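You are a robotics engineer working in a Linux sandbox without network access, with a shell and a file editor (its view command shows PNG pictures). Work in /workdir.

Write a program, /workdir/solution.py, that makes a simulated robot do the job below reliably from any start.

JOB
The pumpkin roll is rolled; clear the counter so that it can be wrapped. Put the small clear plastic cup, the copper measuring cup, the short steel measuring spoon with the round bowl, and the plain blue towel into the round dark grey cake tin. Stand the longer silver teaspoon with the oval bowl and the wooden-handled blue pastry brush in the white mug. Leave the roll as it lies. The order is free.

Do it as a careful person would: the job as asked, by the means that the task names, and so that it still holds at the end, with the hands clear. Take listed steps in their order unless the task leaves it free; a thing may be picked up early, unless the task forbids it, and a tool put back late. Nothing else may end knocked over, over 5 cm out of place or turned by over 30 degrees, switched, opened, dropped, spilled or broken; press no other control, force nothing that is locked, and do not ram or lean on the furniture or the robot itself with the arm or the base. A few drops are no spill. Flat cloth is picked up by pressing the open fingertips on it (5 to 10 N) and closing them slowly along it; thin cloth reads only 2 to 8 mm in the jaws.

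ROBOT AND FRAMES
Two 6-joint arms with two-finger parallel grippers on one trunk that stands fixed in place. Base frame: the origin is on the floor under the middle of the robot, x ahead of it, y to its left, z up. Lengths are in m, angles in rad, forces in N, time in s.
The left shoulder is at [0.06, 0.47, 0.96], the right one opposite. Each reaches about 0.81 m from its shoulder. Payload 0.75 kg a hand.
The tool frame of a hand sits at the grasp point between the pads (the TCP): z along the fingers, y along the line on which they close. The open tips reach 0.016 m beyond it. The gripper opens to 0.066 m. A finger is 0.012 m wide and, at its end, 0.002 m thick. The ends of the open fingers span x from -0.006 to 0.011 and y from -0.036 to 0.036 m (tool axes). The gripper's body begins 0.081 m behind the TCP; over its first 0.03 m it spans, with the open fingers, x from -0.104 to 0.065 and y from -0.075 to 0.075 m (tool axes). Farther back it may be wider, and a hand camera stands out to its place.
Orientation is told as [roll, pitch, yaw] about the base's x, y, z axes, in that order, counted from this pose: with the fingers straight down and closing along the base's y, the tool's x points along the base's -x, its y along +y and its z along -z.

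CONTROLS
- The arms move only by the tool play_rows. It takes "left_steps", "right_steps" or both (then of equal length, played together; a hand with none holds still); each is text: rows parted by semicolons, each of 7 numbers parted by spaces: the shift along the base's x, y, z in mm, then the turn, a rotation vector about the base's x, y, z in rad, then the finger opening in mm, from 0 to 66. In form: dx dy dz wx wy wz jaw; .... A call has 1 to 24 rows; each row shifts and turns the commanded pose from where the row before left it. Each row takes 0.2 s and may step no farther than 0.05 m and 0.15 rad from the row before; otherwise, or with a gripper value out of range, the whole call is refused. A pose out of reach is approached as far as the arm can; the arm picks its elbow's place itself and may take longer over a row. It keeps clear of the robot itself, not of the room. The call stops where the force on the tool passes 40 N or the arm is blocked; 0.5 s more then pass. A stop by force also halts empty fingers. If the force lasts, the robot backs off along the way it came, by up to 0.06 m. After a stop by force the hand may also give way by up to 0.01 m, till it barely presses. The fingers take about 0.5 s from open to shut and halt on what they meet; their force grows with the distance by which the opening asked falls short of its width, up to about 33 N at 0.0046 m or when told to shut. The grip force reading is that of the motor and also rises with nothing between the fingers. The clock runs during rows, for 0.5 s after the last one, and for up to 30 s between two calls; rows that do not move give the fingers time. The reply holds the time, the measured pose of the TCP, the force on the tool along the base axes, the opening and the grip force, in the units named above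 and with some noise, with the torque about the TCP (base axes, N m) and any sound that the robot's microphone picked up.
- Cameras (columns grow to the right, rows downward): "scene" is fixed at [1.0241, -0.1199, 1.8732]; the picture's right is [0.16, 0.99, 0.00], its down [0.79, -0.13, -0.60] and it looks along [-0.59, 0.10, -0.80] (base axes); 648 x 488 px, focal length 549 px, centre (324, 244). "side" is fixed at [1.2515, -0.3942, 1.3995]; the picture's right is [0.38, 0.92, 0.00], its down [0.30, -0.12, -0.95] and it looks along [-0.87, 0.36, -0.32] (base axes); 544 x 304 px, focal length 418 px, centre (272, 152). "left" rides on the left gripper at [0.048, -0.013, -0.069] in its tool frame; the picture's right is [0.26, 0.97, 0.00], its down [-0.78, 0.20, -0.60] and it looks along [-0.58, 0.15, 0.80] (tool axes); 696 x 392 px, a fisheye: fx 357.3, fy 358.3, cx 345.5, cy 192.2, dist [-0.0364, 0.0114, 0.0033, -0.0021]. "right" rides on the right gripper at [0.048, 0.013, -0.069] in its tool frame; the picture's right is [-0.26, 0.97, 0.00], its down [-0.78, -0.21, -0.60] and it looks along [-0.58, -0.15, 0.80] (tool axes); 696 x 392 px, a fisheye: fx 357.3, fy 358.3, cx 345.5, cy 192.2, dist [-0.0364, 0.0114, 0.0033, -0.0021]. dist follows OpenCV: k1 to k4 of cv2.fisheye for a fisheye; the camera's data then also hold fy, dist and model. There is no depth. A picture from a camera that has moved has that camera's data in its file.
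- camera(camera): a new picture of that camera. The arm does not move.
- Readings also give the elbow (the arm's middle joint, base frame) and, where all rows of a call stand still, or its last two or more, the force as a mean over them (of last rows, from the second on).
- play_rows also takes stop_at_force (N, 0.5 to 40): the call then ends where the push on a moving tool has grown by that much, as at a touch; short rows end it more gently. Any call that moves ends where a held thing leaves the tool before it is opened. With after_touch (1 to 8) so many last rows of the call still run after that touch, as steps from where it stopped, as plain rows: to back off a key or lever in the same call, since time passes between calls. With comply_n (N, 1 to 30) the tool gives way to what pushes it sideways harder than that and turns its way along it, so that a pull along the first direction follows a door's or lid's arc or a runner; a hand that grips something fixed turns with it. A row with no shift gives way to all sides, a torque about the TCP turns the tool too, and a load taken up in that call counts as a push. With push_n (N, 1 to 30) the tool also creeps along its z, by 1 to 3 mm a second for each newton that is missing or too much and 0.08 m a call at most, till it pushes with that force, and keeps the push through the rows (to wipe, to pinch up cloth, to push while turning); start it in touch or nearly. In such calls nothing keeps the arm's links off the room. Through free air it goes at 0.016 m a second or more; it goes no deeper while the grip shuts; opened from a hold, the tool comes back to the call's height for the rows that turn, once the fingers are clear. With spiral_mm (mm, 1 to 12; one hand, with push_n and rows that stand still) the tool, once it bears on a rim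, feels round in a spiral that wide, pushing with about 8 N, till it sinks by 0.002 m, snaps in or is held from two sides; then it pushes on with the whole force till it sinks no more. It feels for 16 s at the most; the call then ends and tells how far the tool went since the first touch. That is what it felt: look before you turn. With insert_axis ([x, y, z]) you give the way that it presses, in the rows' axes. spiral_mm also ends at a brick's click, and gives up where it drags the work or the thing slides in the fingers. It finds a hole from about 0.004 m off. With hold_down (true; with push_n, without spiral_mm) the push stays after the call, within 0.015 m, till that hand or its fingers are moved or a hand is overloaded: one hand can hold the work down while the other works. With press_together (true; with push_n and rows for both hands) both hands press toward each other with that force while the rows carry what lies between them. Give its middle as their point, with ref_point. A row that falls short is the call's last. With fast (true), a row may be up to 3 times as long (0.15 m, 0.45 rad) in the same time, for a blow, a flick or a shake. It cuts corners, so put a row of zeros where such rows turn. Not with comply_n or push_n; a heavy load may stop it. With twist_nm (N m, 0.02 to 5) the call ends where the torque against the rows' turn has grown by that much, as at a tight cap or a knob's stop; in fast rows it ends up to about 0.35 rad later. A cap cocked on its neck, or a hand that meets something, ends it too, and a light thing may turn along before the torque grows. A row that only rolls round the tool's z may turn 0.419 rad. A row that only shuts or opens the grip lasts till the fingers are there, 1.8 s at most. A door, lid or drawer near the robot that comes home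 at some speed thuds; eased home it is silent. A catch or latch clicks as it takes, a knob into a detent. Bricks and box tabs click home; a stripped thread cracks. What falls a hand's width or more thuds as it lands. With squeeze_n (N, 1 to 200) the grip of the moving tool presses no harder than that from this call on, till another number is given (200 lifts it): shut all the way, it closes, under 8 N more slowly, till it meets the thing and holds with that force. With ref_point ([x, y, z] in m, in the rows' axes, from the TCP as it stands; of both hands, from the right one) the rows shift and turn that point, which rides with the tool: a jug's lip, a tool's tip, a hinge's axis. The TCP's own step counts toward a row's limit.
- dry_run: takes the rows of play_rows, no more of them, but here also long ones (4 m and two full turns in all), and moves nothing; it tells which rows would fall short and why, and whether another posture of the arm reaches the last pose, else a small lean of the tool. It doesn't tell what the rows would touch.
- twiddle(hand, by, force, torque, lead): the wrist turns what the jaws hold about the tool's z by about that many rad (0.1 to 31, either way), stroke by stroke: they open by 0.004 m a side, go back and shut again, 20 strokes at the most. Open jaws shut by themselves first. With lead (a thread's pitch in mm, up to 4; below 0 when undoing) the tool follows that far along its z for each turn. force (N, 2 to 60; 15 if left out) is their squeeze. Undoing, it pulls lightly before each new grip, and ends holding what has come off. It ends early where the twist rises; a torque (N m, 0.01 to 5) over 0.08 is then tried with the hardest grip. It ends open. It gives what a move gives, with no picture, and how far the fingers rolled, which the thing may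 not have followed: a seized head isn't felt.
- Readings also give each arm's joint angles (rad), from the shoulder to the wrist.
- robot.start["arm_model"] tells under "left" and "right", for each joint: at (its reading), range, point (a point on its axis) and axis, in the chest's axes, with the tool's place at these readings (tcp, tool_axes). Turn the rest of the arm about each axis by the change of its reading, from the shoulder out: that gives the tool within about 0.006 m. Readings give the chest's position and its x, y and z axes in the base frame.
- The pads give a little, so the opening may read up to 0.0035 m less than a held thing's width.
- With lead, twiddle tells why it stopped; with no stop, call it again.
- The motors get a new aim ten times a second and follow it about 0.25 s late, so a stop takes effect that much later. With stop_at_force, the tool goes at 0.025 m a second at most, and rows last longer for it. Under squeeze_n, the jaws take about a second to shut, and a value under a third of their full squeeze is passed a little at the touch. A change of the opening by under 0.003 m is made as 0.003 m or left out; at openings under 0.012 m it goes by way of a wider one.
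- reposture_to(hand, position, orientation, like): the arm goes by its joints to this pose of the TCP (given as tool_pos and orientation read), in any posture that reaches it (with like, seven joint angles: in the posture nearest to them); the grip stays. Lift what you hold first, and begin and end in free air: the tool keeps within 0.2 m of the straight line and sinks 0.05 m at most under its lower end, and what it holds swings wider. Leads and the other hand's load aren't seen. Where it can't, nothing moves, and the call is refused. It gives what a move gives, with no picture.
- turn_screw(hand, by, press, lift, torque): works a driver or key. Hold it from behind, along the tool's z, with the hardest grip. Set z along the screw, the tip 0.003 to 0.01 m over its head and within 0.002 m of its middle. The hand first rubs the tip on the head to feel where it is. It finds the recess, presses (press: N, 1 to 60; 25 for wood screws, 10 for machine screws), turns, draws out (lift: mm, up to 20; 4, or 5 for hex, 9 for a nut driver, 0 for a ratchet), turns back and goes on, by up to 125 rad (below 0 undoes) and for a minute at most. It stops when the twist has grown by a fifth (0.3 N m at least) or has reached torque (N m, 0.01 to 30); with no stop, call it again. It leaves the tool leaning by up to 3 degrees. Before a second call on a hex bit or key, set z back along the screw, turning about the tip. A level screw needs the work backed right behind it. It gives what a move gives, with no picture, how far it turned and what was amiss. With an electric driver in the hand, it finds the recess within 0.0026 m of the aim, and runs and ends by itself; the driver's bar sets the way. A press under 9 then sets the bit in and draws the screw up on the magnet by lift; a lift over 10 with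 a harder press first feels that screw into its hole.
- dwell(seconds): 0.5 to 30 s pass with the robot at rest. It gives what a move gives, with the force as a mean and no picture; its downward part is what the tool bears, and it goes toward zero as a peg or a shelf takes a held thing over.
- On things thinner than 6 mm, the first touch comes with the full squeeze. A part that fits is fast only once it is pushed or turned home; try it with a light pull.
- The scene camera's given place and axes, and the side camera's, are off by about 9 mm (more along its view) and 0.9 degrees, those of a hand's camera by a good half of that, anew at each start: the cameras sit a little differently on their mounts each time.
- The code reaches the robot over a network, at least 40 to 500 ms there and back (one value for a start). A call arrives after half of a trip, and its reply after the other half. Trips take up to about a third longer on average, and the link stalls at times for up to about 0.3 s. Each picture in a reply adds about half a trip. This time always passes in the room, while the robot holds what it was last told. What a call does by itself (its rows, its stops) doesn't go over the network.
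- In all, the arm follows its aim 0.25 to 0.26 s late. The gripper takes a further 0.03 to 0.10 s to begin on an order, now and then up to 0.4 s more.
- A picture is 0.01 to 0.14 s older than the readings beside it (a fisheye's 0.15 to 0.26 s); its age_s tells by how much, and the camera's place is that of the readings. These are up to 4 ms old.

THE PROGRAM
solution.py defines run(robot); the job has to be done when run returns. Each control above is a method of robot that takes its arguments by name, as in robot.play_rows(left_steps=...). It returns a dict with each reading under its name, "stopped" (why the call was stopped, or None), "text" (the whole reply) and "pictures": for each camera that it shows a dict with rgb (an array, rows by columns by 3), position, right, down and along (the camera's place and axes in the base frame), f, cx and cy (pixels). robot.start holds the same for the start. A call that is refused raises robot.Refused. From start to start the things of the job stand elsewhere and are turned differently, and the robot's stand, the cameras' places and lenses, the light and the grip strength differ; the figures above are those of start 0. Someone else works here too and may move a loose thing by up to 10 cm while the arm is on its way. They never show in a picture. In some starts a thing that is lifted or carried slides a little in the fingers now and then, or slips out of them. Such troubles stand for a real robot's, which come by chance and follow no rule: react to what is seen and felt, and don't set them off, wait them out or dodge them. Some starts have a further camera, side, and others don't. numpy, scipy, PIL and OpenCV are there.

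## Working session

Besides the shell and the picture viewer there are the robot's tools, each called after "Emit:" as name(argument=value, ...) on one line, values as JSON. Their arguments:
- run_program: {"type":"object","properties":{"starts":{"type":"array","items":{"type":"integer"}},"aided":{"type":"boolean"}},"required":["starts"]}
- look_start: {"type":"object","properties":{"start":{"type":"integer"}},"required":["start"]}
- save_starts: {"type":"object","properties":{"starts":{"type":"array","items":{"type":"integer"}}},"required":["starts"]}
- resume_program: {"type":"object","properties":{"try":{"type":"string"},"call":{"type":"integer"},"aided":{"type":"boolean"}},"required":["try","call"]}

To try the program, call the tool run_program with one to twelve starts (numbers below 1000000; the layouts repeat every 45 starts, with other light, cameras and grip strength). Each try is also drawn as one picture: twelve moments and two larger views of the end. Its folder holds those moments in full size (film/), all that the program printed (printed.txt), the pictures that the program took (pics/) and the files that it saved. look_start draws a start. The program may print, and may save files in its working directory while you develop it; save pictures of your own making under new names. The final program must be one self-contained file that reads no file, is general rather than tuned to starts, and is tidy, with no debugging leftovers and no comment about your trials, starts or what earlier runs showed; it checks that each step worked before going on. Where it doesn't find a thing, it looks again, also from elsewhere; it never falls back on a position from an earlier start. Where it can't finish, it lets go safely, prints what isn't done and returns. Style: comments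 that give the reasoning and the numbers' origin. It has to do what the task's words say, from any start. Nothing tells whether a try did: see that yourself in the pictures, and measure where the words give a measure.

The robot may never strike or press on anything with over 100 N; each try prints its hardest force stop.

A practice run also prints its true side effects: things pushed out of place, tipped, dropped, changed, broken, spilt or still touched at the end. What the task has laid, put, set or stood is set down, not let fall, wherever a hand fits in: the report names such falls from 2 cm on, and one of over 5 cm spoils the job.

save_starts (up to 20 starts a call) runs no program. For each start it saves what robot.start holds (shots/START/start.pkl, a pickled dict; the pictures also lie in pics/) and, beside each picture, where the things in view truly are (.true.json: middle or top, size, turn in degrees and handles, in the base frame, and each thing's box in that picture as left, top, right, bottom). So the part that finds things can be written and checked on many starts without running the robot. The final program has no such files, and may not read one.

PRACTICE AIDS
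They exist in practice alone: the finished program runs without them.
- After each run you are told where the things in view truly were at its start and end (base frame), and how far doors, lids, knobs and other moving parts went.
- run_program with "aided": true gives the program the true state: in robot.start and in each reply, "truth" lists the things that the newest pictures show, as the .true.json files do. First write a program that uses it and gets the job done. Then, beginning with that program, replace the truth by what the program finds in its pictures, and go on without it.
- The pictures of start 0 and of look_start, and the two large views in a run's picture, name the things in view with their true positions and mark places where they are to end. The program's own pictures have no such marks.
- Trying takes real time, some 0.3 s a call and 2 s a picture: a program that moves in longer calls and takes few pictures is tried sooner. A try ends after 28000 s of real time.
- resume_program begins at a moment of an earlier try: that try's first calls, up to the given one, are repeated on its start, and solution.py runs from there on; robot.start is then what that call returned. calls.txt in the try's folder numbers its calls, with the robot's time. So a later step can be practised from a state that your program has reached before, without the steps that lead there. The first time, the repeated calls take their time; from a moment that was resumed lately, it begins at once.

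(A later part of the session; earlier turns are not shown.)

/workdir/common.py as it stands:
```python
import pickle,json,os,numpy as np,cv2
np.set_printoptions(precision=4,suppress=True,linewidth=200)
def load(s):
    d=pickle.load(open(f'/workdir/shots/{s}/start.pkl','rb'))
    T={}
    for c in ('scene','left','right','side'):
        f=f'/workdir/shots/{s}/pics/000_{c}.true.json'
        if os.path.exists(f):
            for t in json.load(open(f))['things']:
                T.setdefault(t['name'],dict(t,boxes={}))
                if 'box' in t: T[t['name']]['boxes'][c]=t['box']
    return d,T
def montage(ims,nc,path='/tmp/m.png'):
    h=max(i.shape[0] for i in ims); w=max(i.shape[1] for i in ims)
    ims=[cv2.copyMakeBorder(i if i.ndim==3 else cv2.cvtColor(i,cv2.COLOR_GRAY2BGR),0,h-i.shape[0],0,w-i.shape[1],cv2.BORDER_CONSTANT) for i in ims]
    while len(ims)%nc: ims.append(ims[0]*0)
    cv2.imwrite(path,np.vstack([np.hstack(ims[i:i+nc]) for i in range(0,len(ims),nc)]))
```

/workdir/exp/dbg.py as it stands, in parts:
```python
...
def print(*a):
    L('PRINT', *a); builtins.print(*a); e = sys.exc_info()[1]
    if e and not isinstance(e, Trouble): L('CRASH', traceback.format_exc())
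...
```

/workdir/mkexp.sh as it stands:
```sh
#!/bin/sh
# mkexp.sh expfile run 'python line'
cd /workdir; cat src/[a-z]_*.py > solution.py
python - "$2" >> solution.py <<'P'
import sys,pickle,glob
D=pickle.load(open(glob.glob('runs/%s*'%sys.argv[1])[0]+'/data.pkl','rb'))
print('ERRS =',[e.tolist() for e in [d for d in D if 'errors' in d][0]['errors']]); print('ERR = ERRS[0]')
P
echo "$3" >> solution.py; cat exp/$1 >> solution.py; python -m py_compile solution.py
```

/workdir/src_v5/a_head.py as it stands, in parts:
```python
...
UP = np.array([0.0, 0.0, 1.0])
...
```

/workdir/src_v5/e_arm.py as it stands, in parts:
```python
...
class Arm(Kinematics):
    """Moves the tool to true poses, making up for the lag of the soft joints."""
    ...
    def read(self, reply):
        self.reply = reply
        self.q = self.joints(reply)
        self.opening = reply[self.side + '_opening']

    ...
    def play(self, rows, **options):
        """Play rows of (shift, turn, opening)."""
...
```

```bash
cd /workdir && cat > t_moves.py <<'E'
import glob,pickle,numpy as np,sys
np.set_printoptions(precision=3,suppress=True)
for d in sorted(glob.glob('runs/0*')):
    try: D=pickle.load(open(d+'/data.pkl','rb'))
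    except Exception: continue
    last={}
    for e in D:
        for name,t in e.get('truth',{}).items():
            c=np.array(t['centre'])
            if name in last:
                p,n=last[name]
                held=any(a['held'] for a in e['arms'].values())
                if 0.02<np.linalg.norm((c-p)[:2])<0.13 and abs(c[2]-p[2])<0.002 and not held:
                    print(d[5:],e['n'],name,p,'->',c[:2],'d %.3f'%np.linalg.norm(c-p),'dist',np.array([np.hypot(c[0]-.06,c[1]-s) for s in (.47,-.47)]).min().round(3))
            last[name]=(c,e['n'])
E
python t_moves.py
```

```text
Traceback (most recent call last):
  File "/workdir/t_moves.py", line 8, in <module>
    for name,t in e.get('truth',{}).items():
                  ^^^^^
AttributeError: 'str' object has no attribute 'get'
```

```bash
cd /workdir && sed -i "s/    for e in D:/    for e in [e for e in D if isinstance(e,dict)]:/; s/any(a\['held'\] for a in e\['arms'\].values())/any(a.get('held') for a in e.get('arms',{}).values())/" t_moves.py && python t_moves.py; grep -h "SOUND" runs/*/out.txt | sort | uniq -c | head -20; grep -l SOUND runs/*/out.txt
```

```text
014_start3 157 teaspoon [0.359 0.113 0.917] -> [0.34  0.137] d 0.031 dist 0.435
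015_start0 87 copper measuring cup [0.618 0.079 0.925] -> [0.701 0.051] d 0.088 dist 0.766
015_start0 119 copper measuring cup [0.701 0.051 0.925] -> [0.605 0.069] d 0.098 dist 0.677
015_start0 377 copper measuring cup [0.599 0.073 0.925] -> [0.619 0.078] d 0.021 dist 0.683
017_start2 231 pastry brush [0.48  0.01  0.916] -> [0.575 0.037] d 0.099 dist 0.673
017_start7 119 steel measuring spoon [0.45  0.084 0.917] -> [0.459 0.021] d 0.064 dist 0.601
017_start9 160 teaspoon [0.344 0.056 0.917] -> [0.404 0.056] d 0.060 dist 0.538
018_start10 217 teaspoon [0.445 0.125 0.917] -> [0.444 0.103] d 0.022 dist 0.531
018_start15 109 steel handled bowl [0.428 0.7   0.984] -> [0.449 0.745] d 0.050 dist 0.476
019_start15 236 pastry brush [ 0.38  -0.14   0.916] -> [ 0.462 -0.145] d 0.082 dist 0.517
020_start16 130 steel measuring spoon [0.5   0.084 0.917] -> [0.523 0.017] d 0.071 dist 0.648
020_start6 127 copper measuring cup [ 0.61  -0.016  0.925] -> [ 0.594 -0.002] d 0.021 dist 0.71
022_start12 67 mug [ 0.644 -0.109  0.957] -> [ 0.706 -0.153] d 0.076 dist 0.72
022_start3 64 copper measuring cup [0.568 0.079 0.925] -> [ 0.569 -0.004] d 0.083 dist 0.69
022_start8 113 copper measuring cup [0.571 0.081 0.925] -> [0.508 0.086] d 0.063 dist 0.59
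026_start0 206 pastry brush [0.472 0.043 0.916] -> [0.564 0.043] d 0.092 dist 0.661
027_start0 115 copper measuring cup [0.618 0.079 0.925] -> [0.604 0.094] d 0.021 dist 0.661
027_start0 149 steel measuring spoon [0.5   0.134 0.917] -> [0.526 0.074] d 0.065 dist 0.612
027_start30 62 copper measuring cup [0.668 0.129 0.925] -> [0.717 0.048] d 0.095 dist 0.781
      1 [ 68  156s] SOUND thud
      1 [156  322s] SOUND thud, thud
      1 [348  724s] SOUND thud
      1 [502  860s] SOUND thud
runs/013_start0/out.txt
runs/016_start2/out.txt
runs/018_start19/out.txt
runs/030_start6/out.txt
```

```bash
cd /workdir && cat > exp/e14.py <<'E'

np.set_printoptions(precision=1, suppress=True, linewidth=220)
def run(robot):
    st = robot.start
    r = robot.camera(camera='left')
    st.setdefault('pictures', {})['left'] = r['pictures']['left']
    arm = Arm(robot, 'left'); arm.jaw = 0
    arm.errors = np.array(ERR)
    def cup():
        r = robot.camera(camera='scene')
        return [(t['centre'], t.get('yaw'), t.get('tilt')) for t in r['truth'] if WHAT in t['name']]
    z = np.zeros(3)
    print(cup())
    try:
        for i in range(5):
            arm.read(robot.dwell(seconds=2)); print('rest', arm.reply['time'], arm.opening * 1000, arm.reply['left_grasp_force'], arm.reply['stopped'])
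        print(cup())
        for i in range(3):
            arm.play([(s * 0.02 * UP, z, 0) for s in (1, 1, 1, -1, -1, -1)]); print('move', arm.opening * 1000, arm.reply['left_grasp_force'])
        print(cup())
        for i in range(3):
            arm.play([(s * 0.03 * UP, z, 0) for s in (1, -1, 1, -1, 1, -1)]); print('shake', arm.opening * 1000, arm.reply['left_grasp_force'])
        print(cup()); robot.camera(camera='left')
        for sq in 12, 16, 20, 30:
            arm.play([(z, z, 0)] * 4, squeeze_n=sq); print(sq, arm.opening * 1000, arm.reply['left_grasp_force'])
        print(cup())
    except Trouble as t:
        print(t, arm.reply['time'])
E
./mkexp.sh e14.py 030_start6 'WHAT="clear"'
```

```text
Traceback (most recent call last):
  File "<stdin>", line 2, in <module>
FileNotFoundError: [Errno 2] No such file or directory: 'runs/030_start6/data.pkl'
```

Emit:
resume_program(try="030_start6", call=67, aided=true)

```text
start 6: the program crashed; ended at 152 s after 1 calls; force stops 0; side effects: clear cup is still touched; picture: runs/031_start6/film.png
truly, at the start (base frame, m): small clear cup middle [0.595, 0.018, 0.936], turned 132.0 degrees; cake tin middle [0.505, 0.2, 0.947], turned 90.0 degrees; copper measuring cup middle [0.618, -0.021, 0.925], turned 78.0 degrees; steel measuring spoon middle [0.5, 0.034, 0.917], turned 90.0 degrees; plain tea towel middle [0.519, 0.41, 0.912], its own corners [[0.621, 0.329, 0.91], [0.622, 0.335, 0.912], [0.614, 0.334, 0.914], [0.612, 0.331, 0.916]], 26% lying open; teaspoon middle [0.44, -0.041, 0.917], turned -177.0 degrees; mug middle [0.654, -0.218, 0.957], turned -66.0 degrees; pastry brush middle [0.43, -0.09, 0.916], turned -180.0 degrees; pumpkin roll middle [0.53, 0.582, 0.945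]; steel handled bowl middle [0.478, 0.751, 0.984], turned -110.0 degrees; right sink cover middle [0.619, 0.503, 0.903], turned 90.0 degrees
truly, at the end (base frame, m): small clear cup middle [0.581, 0.008, 0.995], turned 136.0 degrees; cake tin middle [0.505, 0.2, 0.947], turned 90.0 degrees; copper measuring cup middle [0.618, -0.021, 0.925], turned 78.0 degrees; steel measuring spoon middle [0.5, 0.034, 0.917], turned 90.0 degrees; plain tea towel middle [0.519, 0.41, 0.912], its own corners [[0.621, 0.329, 0.91], [0.622, 0.335, 0.912], [0.614, 0.334, 0.914], [0.612, 0.331, 0.916]], 26% lying open; teaspoon middle [0.44, -0.041, 0.917], turned -177.0 degrees; mug middle [0.654, -0.218, 0.957], turned -66.0 degrees; pastry brush middle [0.43, -0.09, 0.916], turned -180.0 degrees; left sink cover middle [0.619, 0.207, 0.903], turned 90.0 degrees; dial middle [0.56, -0.41, 0.958], turned to 0.0 degrees (shut 0.0, open 355.0); kitchen timer middle [0.56, -0.41, 0.927], turned 100.0 degrees; pill vial cap middle [0.75, -0.35, 0.984], turned 90.0 degrees; red pill vial middle [0.75, -0.35, 0.949], turned 90.0 degrees; dark sugared towel middle [0.963, -0.133, 0.918], its own corners [[1.006, -0.267, 0.918], [1.142, 0.072, 0.914], [0.811, 0.1, 0.914], [0.912, -0.193, 0.918]], 73% lying open; water bottle middle [0.85, -0.35, 1.009], turned 90.0 degrees
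truly, parts that move: dial turns from 0 (shut) to 355 (open) degrees: 0 at the start, 0 to 0 on the way, 0 at the end
Traceback (most recent call last):
  File "solution.py", line 2120, in run
    arm.errors = np.array(ERR)
                          ^^^
NameError: name 'ERR' is not defined
```

```bash
cd /workdir && sed -i '/arm.errors = np.array(ERR)/d' exp/e14.py && cat src/[a-z]_*.py > solution.py && echo 'WHAT="clear"' >> solution.py && cat exp/e14.py >> solution.py && python -m py_compile solution.py
```

```text
(no output)
```

Emit:
resume_program(try="030_start6", call=67, aided=true)

```text
start 6: the program ran to its end; ended at 183 s after 22 calls; force stops 0; side effects: clear cup is still touched; picture: runs/032_start6/film.png
truly, at the start (base frame, m): small clear cup middle [0.595, 0.018, 0.936], turned 132.0 degrees; cake tin middle [0.505, 0.2, 0.947], turned 90.0 degrees; copper measuring cup middle [0.618, -0.021, 0.925], turned 78.0 degrees; steel measuring spoon middle [0.5, 0.034, 0.917], turned 90.0 degrees; plain tea towel middle [0.519, 0.41, 0.912], its own corners [[0.621, 0.329, 0.91], [0.622, 0.335, 0.912], [0.614, 0.334, 0.914], [0.612, 0.331, 0.916]], 26% lying open; teaspoon middle [0.44, -0.041, 0.917], turned -177.0 degrees; mug middle [0.654, -0.218, 0.957], turned -66.0 degrees; pastry brush middle [0.43, -0.09, 0.916], turned -180.0 degrees; pumpkin roll middle [0.53, 0.582, 0.945]; steel handled bowl middle [0.478, 0.751, 0.984], turned -110.0 degrees; right sink cover middle [0.619, 0.503, 0.903], turned 90.0 degrees
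truly, at the end (base frame, m): small clear cup middle [0.58, 0.008, 1.0], turned 135.0 degrees; cake tin middle [0.505, 0.2, 0.947], turned 90.0 degrees; copper measuring cup middle [0.618, -0.021, 0.925], turned 78.0 degrees; steel measuring spoon middle [0.5, 0.034, 0.917], turned 90.0 degrees; plain tea towel middle [0.519, 0.41, 0.912], its own corners [[0.621, 0.329, 0.91], [0.622, 0.335, 0.912], [0.614, 0.334, 0.914], [0.612, 0.331, 0.916]], 26% lying open; teaspoon middle [0.44, -0.041, 0.917], turned -177.0 degrees; mug middle [0.654, -0.218, 0.957], turned -66.0 degrees; pastry brush middle [0.43, -0.09, 0.916], turned -180.0 degrees; left sink cover middle [0.619, 0.207, 0.903], turned 90.0 degrees; dial middle [0.56, -0.41, 0.958], turned to 0.0 degrees (shut 0.0, open 355.0); kitchen timer middle [0.56, -0.41, 0.927], turned 100.0 degrees; pill vial cap middle [0.75, -0.35, 0.984], turned 90.0 degrees; red pill vial middle [0.75, -0.35, 0.949], turned 90.0 degrees; dark sugared towel middle [0.963, -0.133, 0.918], its own corners [[1.006, -0.267, 0.918], [1.142, 0.072, 0.914], [0.811, 0.1, 0.914], [0.912, -0.193, 0.918]], 73% lying open; water bottle middle [0.85, -0.35, 1.009], turned 90.0 degrees
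truly, parts that move: dial turns from 0 (shut) to 355 (open) degrees: 0 at the start, 0 to 0 on the way, 0 at the end
[([0.581, 0.008, 0.995], 136.0, 80)]
rest 155.0 48.300000000000004 7.1 None
rest 157.6 48.300000000000004 7.2 None
rest 160.2 48.300000000000004 7.6 None
rest 162.9 48.300000000000004 7.3 None
rest 165.5 48.300000000000004 7.5 None
[([0.581, 0.007, 1.002], 135.0, 80)]
move 48.300000000000004 7.0
move 48.300000000000004 7.8
move 48.300000000000004 7.2
[([0.582, 0.007, 1.0], 135.0, 80)]
shake 48.300000000000004 7.2
shake 48.300000000000004 7.3
shake 48.300000000000004 7.5
[([0.581, 0.008, 1.003], 135.0, 80)]
12 48.300000000000004 11.8
16 47.9 14.4
20 47.9 17.7
30 47.9 29.4
[([0.58, 0.008, 1.0], 135.0, 80)]
```

```bash
cd /workdir && cat runs/032_start6/printed.txt; ls runs/032_start6/pics | tail
```

```text
[([0.581, 0.008, 0.995], 136.0, 80)]
rest 155.0 48.300000000000004 7.1 None
rest 157.6 48.300000000000004 7.2 None
rest 160.2 48.300000000000004 7.6 None
rest 162.9 48.300000000000004 7.3 None
rest 165.5 48.300000000000004 7.5 None
[([0.581, 0.007, 1.002], 135.0, 80)]
move 48.300000000000004 7.0
move 48.300000000000004 7.8
move 48.300000000000004 7.2
[([0.582, 0.007, 1.0], 135.0, 80)]
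shake 48.300000000000004 7.2
shake 48.300000000000004 7.3
shake 48.300000000000004 7.5
[([0.581, 0.008, 1.003], 135.0, 80)]
12 48.300000000000004 11.8
16 47.9 14.4
20 47.9 17.7
30 47.9 29.4
[([0.58, 0.008, 1.0], 135.0, 80)]
096_scene.json
096_scene.png
100_scene.json
100_scene.png
104_scene.json
104_scene.png
105_left.json
105_left.png
110_scene.json
110_scene.png
```

```bash
cd /workdir && cat src/b_kin.py; cat t_plan.py t_mc.py; cat rp.py | head -60
```

```text
# ---------------------------------------------------------------- kinematics

# Links and joint ranges, as robot.start["arm_model"] tells them.
UPPER_ARM, FOREARM, HAND = 0.3059, 0.300, 0.1997
CRANK = 0.1963                  # the elbow lies this far off the upper arm's zero direction
SHOULDER = {'left': np.array([0.06, 0.47, 0.96]), 'right': np.array([0.06, -0.47, 0.96])}
MIRROR = {'left': np.array([-1.0, 1, 1, -1, 1, -1]), 'right': np.ones(6)}
# Inside the true ranges by 0.1 rad; the elbow and the wrist also stay 0.3 rad from straight,
# where the arm's own solver could switch to another posture.
LOW = np.array([-2.0, -1.7, CRANK + 0.3, -2.2, 0.3, -2.95])
HIGH = np.array([2.0, 1.12, 3.0, 2.2, 2.1, 2.95])


def forward(q):
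    """Elbow, wrist and TCP from the shoulder, and the tool's axes, for arrays of joint angles."""
    waist = about(2, q[..., 0])
    forearm = waist @ about(1, q[..., 1] + q[..., 2])
    axes = forearm @ about(2, q[..., 3]) @ about(1, q[..., 4]) @ about(2, q[..., 5])
    elbow = UPPER_ARM * (waist @ about(1, q[..., 1] + CRANK))[..., 2]
    wrist = elbow + FOREARM * forearm[..., 2]
    return elbow, wrist, wrist + HAND * axes[..., 2], axes


def backward(tcp, axes):
    """Elbow-up joint angles for TCPs given from the shoulder; out of reach the elbow is straight."""
    x, y, z = np.moveaxis(tcp - HAND * axes[..., 2], -1, 0)
    cosine = (x * x + y * y + z * z - UPPER_ARM ** 2 - FOREARM ** 2) / (2 * UPPER_ARM * FOREARM)
    bend = np.arccos(np.clip(cosine, -1, 1))
    waist = np.arctan2(y, x)
    lean = (np.arctan2(np.hypot(x, y), z)
            - np.arctan2(FOREARM * np.sin(bend), UPPER_ARM + FOREARM * np.cos(bend)))
    m = inverse(about(2, waist) @ about(1, lean + bend)) @ axes
    return np.stack([waist, lean - CRANK, bend + CRANK, np.arctan2(m[..., 1, 2], m[..., 0, 2]),
                     np.arccos(np.clip(m[..., 2, 2], -1, 1)),
                     np.arctan2(m[..., 2, 1], -m[..., 2, 0])], -1)


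def slack(q):
    """How far the tightest joint is from its limit; negative where the pose is out of reach."""
    return np.minimum(q - LOW, HIGH - q).min(-1)


class Kinematics:
    """Where an arm truly is. `errors` holds what the calibration finds: six joint offsets,
    shift and turn of the arm's base, shift and turn of the camera on the hand."""

    # Expected sizes: the task names 2 to 6 degrees at the hand (mostly the light wrist joints)
    # and about 5 mm and half a degree for the camera's mount.
    SPREAD = np.array([.012, .008, .008, .035, .035, .035] + [.002] * 3 + [.007] * 3
                      + [.004] * 3 + [.006] * 3)

    def __init__(self, side):
        self.side = side
        self.errors = np.zeros(18)

    def joints(self, reply):
        return np.array(reply[self.side + '_joint angles'])[[0, 1, 3, 4, 5, 6]] * MIRROR[self.side]

    def nominal(self, q):
        """The tool's pose as the robot itself reckons it."""
        _, _, tcp, axes = forward(q)
        return SHOULDER[self.side] + tcp, axes

    def chain(self, q, errors=None):
        """True elbow, wrist, TCP and tool axes at these joint readings."""
        e = self.errors if errors is None else errors
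        base, turn = SHOULDER[self.side] + e[6:9], rot(e[9:12])
        *points, axes = forward(q + e[:6])
        return *(base + point @ turn.T for point in points), turn @ axes

    def pose(self, q):
        return self.chain(q)[2:]

    def solve(self, tcp, axes):
        """Joint readings at which the tool truly has this pose."""
        e = self.errors
        turn = rot(e[9:12])
        return backward((tcp - SHOULDER[self.side] - e[6:9]) @ turn, turn.T @ axes) - e[:6]

from t_col import *
from common import load
class FakeArm(Kinematics):
    def __init__(s,side): super().__init__(side); s.palm=np.vstack(palm_parts(side)); s.opening=OPEN
class FakeCounter:
    def __init__(s,T):
        d=np.array(T['cake tin']['centre'])-(.505,.3,0); p=COUNTER.points()-d
        x,y=p[...,0],p[...,1]
        s.bare=(x>np.interp(y,[-.15,0.0],[.52,.345])+.016)&(x<.76)&(y>-.26)&(y<.2)
        s.cloud=np.vstack([box((.53,.59),(-.34,-.28),(.91,.96),.01),box((.725,.775),(-.275,-.225),(.91,.99),.01),box((.815,.885),(-.285,-.215),(.91,1.11),.01),box((.4,.66),(.63,.73),(.91,.99),.01)])+d*(1,1,0)
def tl(g): return np.degrees(np.arccos(-g.axes[2,2]))
def describe(g,th): return 'w%d t%d r%d b%.2f'%(g.width*1000,tl(g),np.degrees(np.arcsin(g.axes[2,1])),g.q[:,2].min()-CRANK)
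def best_relay(arms,th,home,room,bare):
    best=(np.inf,None,None,None)
    for tk in within_reach(arms,home):
        if best[0]>8:
            r=relay_plan(arms,tk,th,home,room,bare)
            if r[0]<best[0]: best=r
    return best
ORD={'c':'small clear cup','k':'copper measuring cup','s':'steel measuring spoon','t':'teaspoon','b':'pastry brush'}
if __name__=='__main__':
  arms=[FakeArm('left'),FakeArm('right')]
  for s in map(int,sys.argv[2:]):
    d,T=load(s); W={n:truth_thing(n,T[n]) for n in NAMES}; C=FakeCounter(T); extra=[]; o='%2d'%s; t0=time.time()
    if sys.argv[1][0] in 'tb': o+=' mug %.2f %.2f'%tuple(W['mug'].middle[:2]); [W.pop(ORD[k]) for k in 'cks']
    for key in sys.argv[1]:
        n=ORD[key]; th=W.pop(n); home=W['mug' if key in 'tb' else 'cake tin']
        room=Room([*W.values(),Field(C.cloud,.008)],extra)
        cost,arm,g,w=direct_plan(arms,th,home,room); o+=' | %s %.1f '%(key,cost)
        if arm: o+=arm.side[0]+' '+describe(g,th)+' d%.1f'%w.cost
        if cost>float(os.environ.get("TH",8)):
            c2,a2,g2,target=best_relay(arms,th,home,room,C.bare); o+=' REL %.1f'%c2
            if a2 and c2+1<cost:
                o+=' %s %s>'%(a2.side[0],describe(g2,th)); th=target; cost,arm,g,w=direct_plan(arms,th,home,room)
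                if arm: o+=arm.side[0]+' '+describe(g,th)
        if arm:
            held=th.seen_from(g.tcp,g.axes); put=held.carried(w.tcp,w.axes)
            if home.kind is MUG:
                u=put.axes[:,0]; ax=home.middle*(1,1,0); f=put.world(np.array([put.kind.span[0],0,.005]))-ax; dr=unit(u*(1,1,0)); fall=np.sqrt(max(.031**2-np.cross(f,dr)[2]**2,0))-f@dr
                out=unit(min(ax-list(SHOULDER.values()),key=np.linalg.norm)*(1,1,0)); B=np.array([out,np.cross(UP,out)])
                o+=' f%s t%s'%((B@f*1000).round().astype(int),(B@(f+fall*dr)*1000).round().astype(int))
                if key=='t':
                    ang=np.arctan(fall/.085)-np.arccos(u[2]); Rm=rot(ang*np.cross(UP,dr)); put=Thing(put.kind,ax+f+Rm@(put.position-ax-f),Rm@put.axes)
                extra.append(put); o+=' [%d t%d %.0f]'%(np.degrees(np.arccos(u[2])),tl(w),1000*Room(extra[:-1]).least(put.cloud[None])[0])
            else: extra.append(put)
        else: W[n]=th
    print(o,'%.0fs'%(time.time()-t0),flush=True)
from t_plan import *
arms=[FakeArm('left'),FakeArm('right')]; R=np.random.default_rng(int(sys.argv[1])); res={k:[] for k in ORD}
for s in map(int,sys.argv[2:]):
    d,T=load(s); W={n:truth_thing(n,T[n]) for n in NAMES}; C=FakeCounter(T); F=Field(C.cloud,.008); o='%2d'%s
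    dd=np.array(T['cake tin']['centre'])-(.505,.3,0)
    for key in 'ckstb':
        th=W.pop(ORD[key]); room=Room([*W.values(),F]); o+=' | '+key
        for rep in range(3):
            for _ in range(200):
                t=Thing.lying(th.kind,th.middle+heading(R.uniform(0,7))*R.uniform(.04,.1),th.yaw+R.uniform(-.3,.3),th.rest)
                p=t.cloud-dd
                if room.least(t.cloud[None])[0]>.008 and (p[:,0]>np.interp(p[:,1],[-.15,0.0],[.52,.345])-.01).all(): break
            c=min([g.cost[0] for a in arms for g in [good_grips(a,t,room)] if len(g)],default=99); res[key].append(c)
            o+=' %2.0f'%c+('' if c<99 else '(%.2f %.2f)'%tuple(t.middle[:2]))
    print(o,flush=True)
print({k:(np.mean(np.array(v)>=99).round(2),np.mean(np.array(v)>=10).round(2)) for k,v in res.items()})
# replay helpers: a Kitchen at a logged moment
from vw import *
class FakeArm(Arm):
    def __init__(s,side,e):
        Kinematics.__init__(s,side); s.errors=e; s.palm=np.vstack(palm_parts(side)); s.opening=OPEN; s.held=None; s.q=s.solve(PARKING[side],DOWN)
def kitchen(run,n):
    D=loadrun(run); S=[d for d in D if d['tag']=='survey'][0]; d=[d for d in D if d['n']<=n][-1]
    K=Job.__new__(Job); K.arms=[FakeArm(s,e) for s,e in zip(SHOULDER,S['errors'])]
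    K.surveyed=views(S); K.slab=S['slab']; T=[thing(t) for t in S['things'].values()]
    K.ours=[t.cloud for t in T]+[find_towel(K.surveyed,T)]; K.clutter=clutter(K.surveyed,K.slab,K.ours)
    K.things={KINDS[k]:thing(t) for k,t in d['things'].items()}; K.stowed={KINDS[k] for k in d['stowed'] if k in KINDS}; K.lost=set(); K.snags=[]
    return K,D,d
def gaps(arm,w,room,load):
    pose=arm.pose(w.q[None]); f=finger_points(np.array([w.opening]))[:,None]
    return 'slack %.3f fingers %.1f load %.1f loose %.1f body %s'%(slack(w.q).min(),1000*room.least(carried(f,*pose))[0],1000*Room(room.firm).least(carried(load,*pose))[0],1000*Room(room.loose).least(carried(load,*pose))[0],np.round(1000*room.body_gap(arm,w.q),1))
```

```bash
cd /workdir && grep -h "STOPPED.*force" runs/0[123]*/out.txt | sed 's/.*row \([0-9]*\) (\([a-z]*\).*tool_pos: \(\[[^]]*\]\).*_force: \(\[[^]]*\]\) left_ft.*joint angles: \(.*\)/\1 \2 \3 \4 \5/' | cut -c1-150; grep -c "STOPPED.*force" runs/0[123]*/out.txt | grep -v ":0"; TH=10 python t_plan.py cks 21 6 2>&1 | tail -3; python - <<'E'
import sys; sys.path.insert(0,'/workdir')
from common import load
import numpy as np
for s in range(45):
    try: d,T=load(s)
    except Exception: continue
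    c=np.array(T['copper measuring cup']['centre'])[:2]-(0.002,0.009)
    print(s, c.round(3), [round(float(np.hypot(c[0]-.06,c[1]-y)),3) for y in (.47,-.47)], T['mug']['centre'][:2], end=' | ' if s%2==0 else '\n')
E
```

```text
4 left [0.5619, 0.2085, 1.0627] [2.9, -1.1, 1.7] [0.471, 0.456, 0.0, 0.979, 0.03, 1.278, 2.461] left_elbow: [0.2251, 0.3858, 1.203]
[186  319s] STOPPED stopped in row 1 (left hand): the held thing left the tool; the commanded pose is now the measured one time: 318.9 left_tool_pos: 
4 left [0.6118, 0.0638, 0.9631] [-5.3, 2.4, -3.1] [0.565, 0.792, 0.0, 0.843, 0.328, 0.81, -0.606] left_elbow: [0.2759, 0.333, 1
5 left [0.6058, 0.0718, 0.9627] [5.5, -4.1, 2.9] [0.572, 0.733, 0.0, 0.956, 0.295, 0.738, -0.546] left_elbow: [0.2659, 0.3372, 1
5 left [0.5985, 0.0791, 0.9698] [1.4, -1.8, -0.5] [0.599, 0.712, 0.0, 0.935, 0.131, 0.819, -0.316] left_elbow: [0.259, 0.334, 1.14
13 left [0.5399, 0.1514, 1.027] [-1.9, 1.1, -0.8] [0.527, 0.721, 0.0, 0.602, 0.171, 1.607, -0.515] left_elbow: [0.27, 0.3481, 1.1
6 left [0.6099, 0.0682, 0.9742] [-12.9, 7.4, -3.7] [0.548, 0.829, 0.0, 0.719, 0.347, 0.963, -0.665] left_elbow: [0.2831, 0.3339,
4 left [0.6074, 0.0725, 0.9626] [0.7, -1.4, 0.2] [0.599, 0.757, 0.0, 0.885, 0.136, 0.808, -0.319] left_elbow: [0.2659, 0.3291, 1.
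4 left [0.6083, 0.0656, 0.9619] [1.6, -1.6, 0.1] [0.609, 0.771, 0.0, 0.869, 0.124, 0.792, -0.293] left_elbow: [0.2669, 0.326, 1.
6 left [0.6043, 0.0708, 0.9784] [-10.9, 7.8, -3.4] [0.569, 0.778, 0.0, 0.792, 0.272, 0.923, -0.545] left_elbow: [0.273, 0.334, 
7 left [0.6104, 0.074, 0.9802] [1.9, -1.1, 0.1] [0.431, 0.869, 0.0, 0.742, 0.855, 1.03, -1.274] left_elbow: [0.303, 0.3578, 1.10
5 left [0.5898, 0.0724, 0.9607] [-4.3, 1.5, 0.2] [0.431, 0.834, 0.0, 0.883, 0.956, 1.023, -1.449] left_elbow: [0.298, 0.3601, 1.11
4 left [0.6081, 0.0732, 0.9647] [-14.7, 6.3, -3.0] [0.459, 0.794, 0.0, 0.929, 0.852, 0.852, -1.265] left_elbow: [0.2891, 0.357,
3 left [0.5396, -0.0325, 0.999] [-19.7, 28.7, -6.1] [0.942, 0.895, 0.0, 0.576, -0.574, 1.018, 2.258] left_elbow: [0.22, 0.2509
3 left [0.5412, -0.0281, 1.0061] [5.9, -8.4, 7.1] [0.922, 0.871, 0.0, 0.588, -0.503, 1.011, 2.279] left_elbow: [0.2219, 0.2571, 1.10
6 left [0.556, -0.0037, 1.0508] [-23.4, 21.3, -9.7] [0.737, 0.789, 0.0, 0.565, 0.101, 1.025, 2.363] left_elbow: [0.2489, 0.2989
8 left [0.5416, -0.0923, 1.1349] [-3.8, 7.3, -1.1] [0.976, 0.798, 0.0, 0.682, -1.18, 0.471, 1.276] left_elbow: [0.2041, 0.2581, 1
7 right [0.2991, 0.4192, 1.1713] [-0.4, -1.4, 0.3] [0.175, -0.312, 0.0, 1.518, 0.047, 1.936, 0.182] left_elbow: [0.0251, 0.4761, 1.
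7 left [0.4678, 0.2202, 0.9334] [-11.9, 12.1, -4.0] [0.752, 0.634, 0.0, 1.157, -0.503, 1.632, 2.035] left_elbow: [0.2248, 0.316, 1
7 right [0.2996, 0.4212, 1.17] [2.1, 0.0, 2.6] [0.202, -0.321, 0.0, 1.529, -0.003, 1.923, 0.108] left_elbow: [0.0229, 0.478, 1.2
[388  772s] STOPPED stopped in row 14 (left hand): the held thing left the tool; the commanded pose is now the measured one time: 771.8 left_tool_pos:
[401  797s] STOPPED stopped in row 12 (left hand): the held thing left the tool; the commanded pose is now the measured one time: 796.7 left_tool_pos:
[442  891s] STOPPED stopped in row 11 (left hand): the held thing left the tool; the commanded pose is now the measured one time: 891.4 left_tool_pos:
[223  457s] STOPPED stopped in row 15 (left hand): the held thing left the tool; the commanded pose is now the measured one time: 456.7 left_tool_pos:
5 left [0.5959, -0.0174, 0.9684] [-7.8, 5.6, -1.9] [0.728, 0.841, 0.0, 0.838, 0.075, 0.511, -0.138] left_elbow: [0.2559, 0.2951,
7 left [0.583, -0.0053, 0.9802] [-9.9, 8.2, -2.7] [0.714, 0.778, 0.0, 0.88, 0.155, 0.6, -0.319] left_elbow: [0.2509, 0.3041, 1.1
5 left [0.5717, 0.0001, 0.9701] [-11.6, 9.5, -4.2] [0.71, 0.805, 0.0, 0.805, 0.159, 0.777, -0.363] left_elbow: [0.255, 0.3019, 
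4 left [0.5636, 0.1188, 0.9624] [2.9, -2.4, 2.2] [0.599, 0.529, 0.0, 1.26, 0.052, 0.719, -0.171] left_elbow: [0.228, 0.3558, 1.1
7 left [0.5551, 0.0892, 0.9772] [1.5, -0.8, 1.0] [0.585, 0.592, 0.0, 1.105, 0.295, 0.876, -0.45] left_elbow: [0.241, 0.3509, 1.
5 left [0.5056, 0.0736, 0.9772] [11.8, -10.3, 5.1] [0.703, 0.635, 0.0, 0.942, 0.079, 1.204, -0.372] left_elbow: [0.233, 0.324, 1.
6 left [0.5121, 0.079, 0.9766] [2.9, -2.2, 1.1] [0.707, 0.593, 0.0, 1.031, 0.023, 1.098, 0.079] left_elbow: [0.2249, 0.3291, 1
[257  517s] STOPPED stopped in row 15 (left hand): the held thing left the tool; the commanded pose is now the measured one time: 517.1 left_tool_pos:
[270  548s] STOPPED stopped in row 15 (left hand): the held thing left the tool; the commanded pose is now the measured one time: 547.8 left_tool_pos:
6 left [0.6026, 0.0854, 0.9746] [-7.6, 3.4, -2.1] [0.531, 0.757, 0.0, 0.841, 0.36, 0.942, -0.749] left_elbow: [0.2749, 0.344, 1.
24 left [0.5075, 0.4034, 1.0322] [4.2, -2.0, 2.5] [0.353, 0.384, 0.0, 1.215, -0.48, 1.67, 1.89] left_elbow: [0.217, 0.4121, 1.216
[283  575s] STOPPED stopped in row 16 (left hand): the held thing left the tool; the commanded pose is now the measured one time: 574.7 left_tool_pos:
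[376  965s] STOPPED stopped in row 16 (left hand): the held thing left the tool; the commanded pose is now the measured one time: 964.8 left_tool_pos:
[122  239s] STOPPED stopped in row 4 (left hand): the held thing left the tool; the commanded pose is now the measured one time: 238.9 left_tool_pos: 
4 left [0.607, 0.0726, 0.942] [-8.6, 5.6, -2.9] [0.569, 0.784, 0.0, 0.908, 0.286, 0.791, -0.639] left_elbow: [0.274, 0.3329, 1.1
5 left [0.6055, 0.0701, 0.9306] [-6.8, 3.8, -2.5] [0.583, 0.728, 0.0, 1.103, 0.342, 0.534, -0.724] left_elbow: [0.2641, 0.336, 1
5 left [0.591, 0.0832, 0.9791] [0.4, 0.1, -0.1] [0.572, 0.609, 0.0, 1.15, 0.333, 0.609, -0.686] left_elbow: [0.245, 0.351, 1.172
[371  661s] STOPPED stopped in row 4 (left hand): the held thing left the tool; the commanded pose is now the measured one time: 661.3 left_tool_pos: 
6 left [0.6003, 0.1406, 0.9831] [-11.6, 6.3, -5.5] [0.483, 0.614, 0.0, 1.045, 0.264, 0.895, -0.492] left_elbow: [0.2561, 0.3672, 1
5 left [0.597, 0.1344, 0.9772] [-6.1, 3.6, -2.5] [0.522, 0.564, 0.0, 1.182, 0.182, 0.712, -0.337] left_elbow: [0.2431, 0.3649, 1.182]
7 left [0.5945, 0.1424, 0.9884] [-4.3, 1.9, -1.7] [0.508, 0.579, 0.0, 1.084, 0.169, 0.876, -0.225] left_elbow: [0.247, 0.366, 
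6 left [0.5567, 0.1363, 1.0013] [-10.7, 9.5, -7.0] [0.695, 0.536, 0.0, 1.103, -0.372, 1.031, -2.304] left_elbow: [0.217, 0.339, 
9 left [0.5425, 0.1815, 1.0871] [5.3, -1.1, 4.1] [0.572, 0.258, 0.0, 1.297, -0.124, 0.892, -0.12] left_elbow: [0.173, 0.397, 1.23
4 left [0.6039, -0.0206, 0.9504] [-9.8, 9.6, -2.6] [0.747, 0.897, 0.0, 0.789, -0.105, 0.504, -0.059] left_elbow: [0.2591, 0.2849
5 left [0.6053, -0.0163, 0.9414] [-16.5, 12.9, -3.2] [0.707, 0.92, 0.0, 0.754, 0.15, 0.562, -0.386] left_elbow: [0.2691, 0.292, 
3 left [0.6055, -0.0211, 0.9492] [-27.5, 22.2, -3.7] [0.707, 0.988, 0.0, 0.572, 0.147, 0.728, -0.288] left_elbow: [0.2751, 0.286
4 left [0.6023, -0.0194, 0.9948] [-20.8, 17.0, -3.6] [0.709, 0.909, 0.0, 0.6, 0.143, 0.721, -0.302] left_elbow: [0.268, 0.292, 
4 left [0.5997, -0.0172, 1.0354] [-27.1, 22.9, -7.7] [0.709, 0.859, 0.0, 0.585, 0.136, 0.74, -0.305] left_elbow: [0.2621, 0.297
9 left [0.5817, -0.0053, 1.1142] [-19.0, 17.4, -10.2] [0.738, 0.709, 0.0, 0.639, 0.002, 0.75, -0.562] left_elbow: [0.2379, 0.3079
runs/013_start0/out.txt:2
runs/014_start0/out.txt:3
runs/014_start3/out.txt:1
runs/015_start0/out.txt:7
runs/017_start6/out.txt:3
runs/017_start9/out.txt:1
runs/018_start10/out.txt:1
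runs/018_start15/out.txt:1
runs/018_start19/out.txt:1
runs/019_start36/out.txt:3
runs/020_start14/out.txt:1
runs/020_start6/out.txt:3
runs/022_start4/out.txt:1
runs/022_start8/out.txt:3
runs/026_start0/out.txt:1
runs/026_start18/out.txt:1
runs/027_start0/out.txt:1
runs/027_start24/out.txt:2
runs/027_start30/out.txt:1
runs/030_start0/out.txt:5
runs/030_start24/out.txt:4
runs/030_start6/out.txt:7
21 | c inf  REL inf | k inf  REL inf | s inf  REL 5.9 r w36 t49 r0 b0.56>l w36 t41 r0 b0.67 6s
 6 | c 23.7 l w52 t42 r26 b0.40 d1.6 REL 12.0 r w44 t53 r-17 b0.50>l w45 t25 r4 b0.66 | k 7.6 l w54 t53 r5 b0.51 d3.3 | s 5.7 l w36 t28 r0 b0.66 d3.6 28s
0 [0.616 0.07 ] [0.685, 0.775] [0.61, -0.032] | 1 [0.616 0.07 ] [0.685, 0.775] [0.612, -0.159]
2 [0.666 0.07 ] [0.726, 0.812] [0.636, -0.091] | 3 [0.566 0.07 ] [0.645, 0.74] [0.572, -0.135]
4 [0.566 0.12 ] [0.615, 0.777] [0.578, -0.095] | 5 [0.566 0.02 ] [0.677, 0.704] [0.555, -0.172]
6 [ 0.616 -0.03 ] [0.748, 0.709] [0.654, -0.218] | 7 [0.566 0.02 ] [0.677, 0.704] [0.509, -0.213]
8 [0.566 0.07 ] [0.645, 0.74] [0.56, -0.154] | 9 [0.566 0.02 ] [0.677, 0.704] [0.601, -0.149]
10 [0.666 0.07 ] [0.726, 0.812] [0.646, -0.129] | 11 [0.616 0.12 ] [0.657, 0.811] [0.6, -0.135]
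12 [0.616 0.07 ] [0.685, 0.775] [0.644, -0.109] | 13 [0.616 0.02 ] [0.715, 0.741] [0.665, -0.164]
14 [0.616 0.12 ] [0.657, 0.811] [0.536, -0.038] | 15 [ 0.566 -0.08 ] [0.747, 0.639] [0.566, -0.212]
16 [0.616 0.02 ] [0.715, 0.741] [0.548, -0.151] | 17 [0.566 0.02 ] [0.677, 0.704] [0.567, -0.179]
18 [0.566 0.02 ] [0.677, 0.704] [0.551, -0.243] | 19 [ 0.566 -0.08 ] [0.747, 0.639] [0.538, -0.265]
20 [0.566 0.02 ] [0.677, 0.704] [0.506, -0.221] | 21 [ 0.716 -0.03 ] [0.825, 0.79] [0.721, -0.184]
22 [0.666 0.02 ] [0.755, 0.779] [0.662, -0.199] | 23 [0.566 0.12 ] [0.615, 0.777] [0.567, -0.022]
24 [0.616 0.12 ] [0.657, 0.811] [0.551, -0.093] | 25 [0.566 0.07 ] [0.645, 0.74] [0.559, -0.077]
26 [0.616 0.02 ] [0.715, 0.741] [0.546, -0.16] | 27 [0.566 0.12 ] [0.615, 0.777] [0.593, -0.005]
28 [0.616 0.07 ] [0.685, 0.775] [0.613, -0.178] | 29 [ 0.616 -0.03 ] [0.748, 0.709] [0.625, -0.228]
30 [0.666 0.12 ] [0.7, 0.846] [0.657, -0.061] | 31 [0.566 0.02 ] [0.677, 0.704] [0.535, -0.141]
32 [0.616 0.12 ] [0.657, 0.811] [0.554, -0.038] | 33 [0.566 0.02 ] [0.677, 0.704] [0.566, -0.218]
34 [0.666 0.07 ] [0.726, 0.812] [0.657, -0.111] | 35 [0.616 0.02 ] [0.715, 0.741] [0.604, -0.148]
36 [0.666 0.07 ] [0.726, 0.812] [0.666, -0.085] | 37 [0.616 0.02 ] [0.715, 0.741] [0.619, -0.214]
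38 [0.566 0.02 ] [0.677, 0.704] [0.535, -0.211] | 39 [0.566 0.02 ] [0.677, 0.704] [0.551, -0.2]
```

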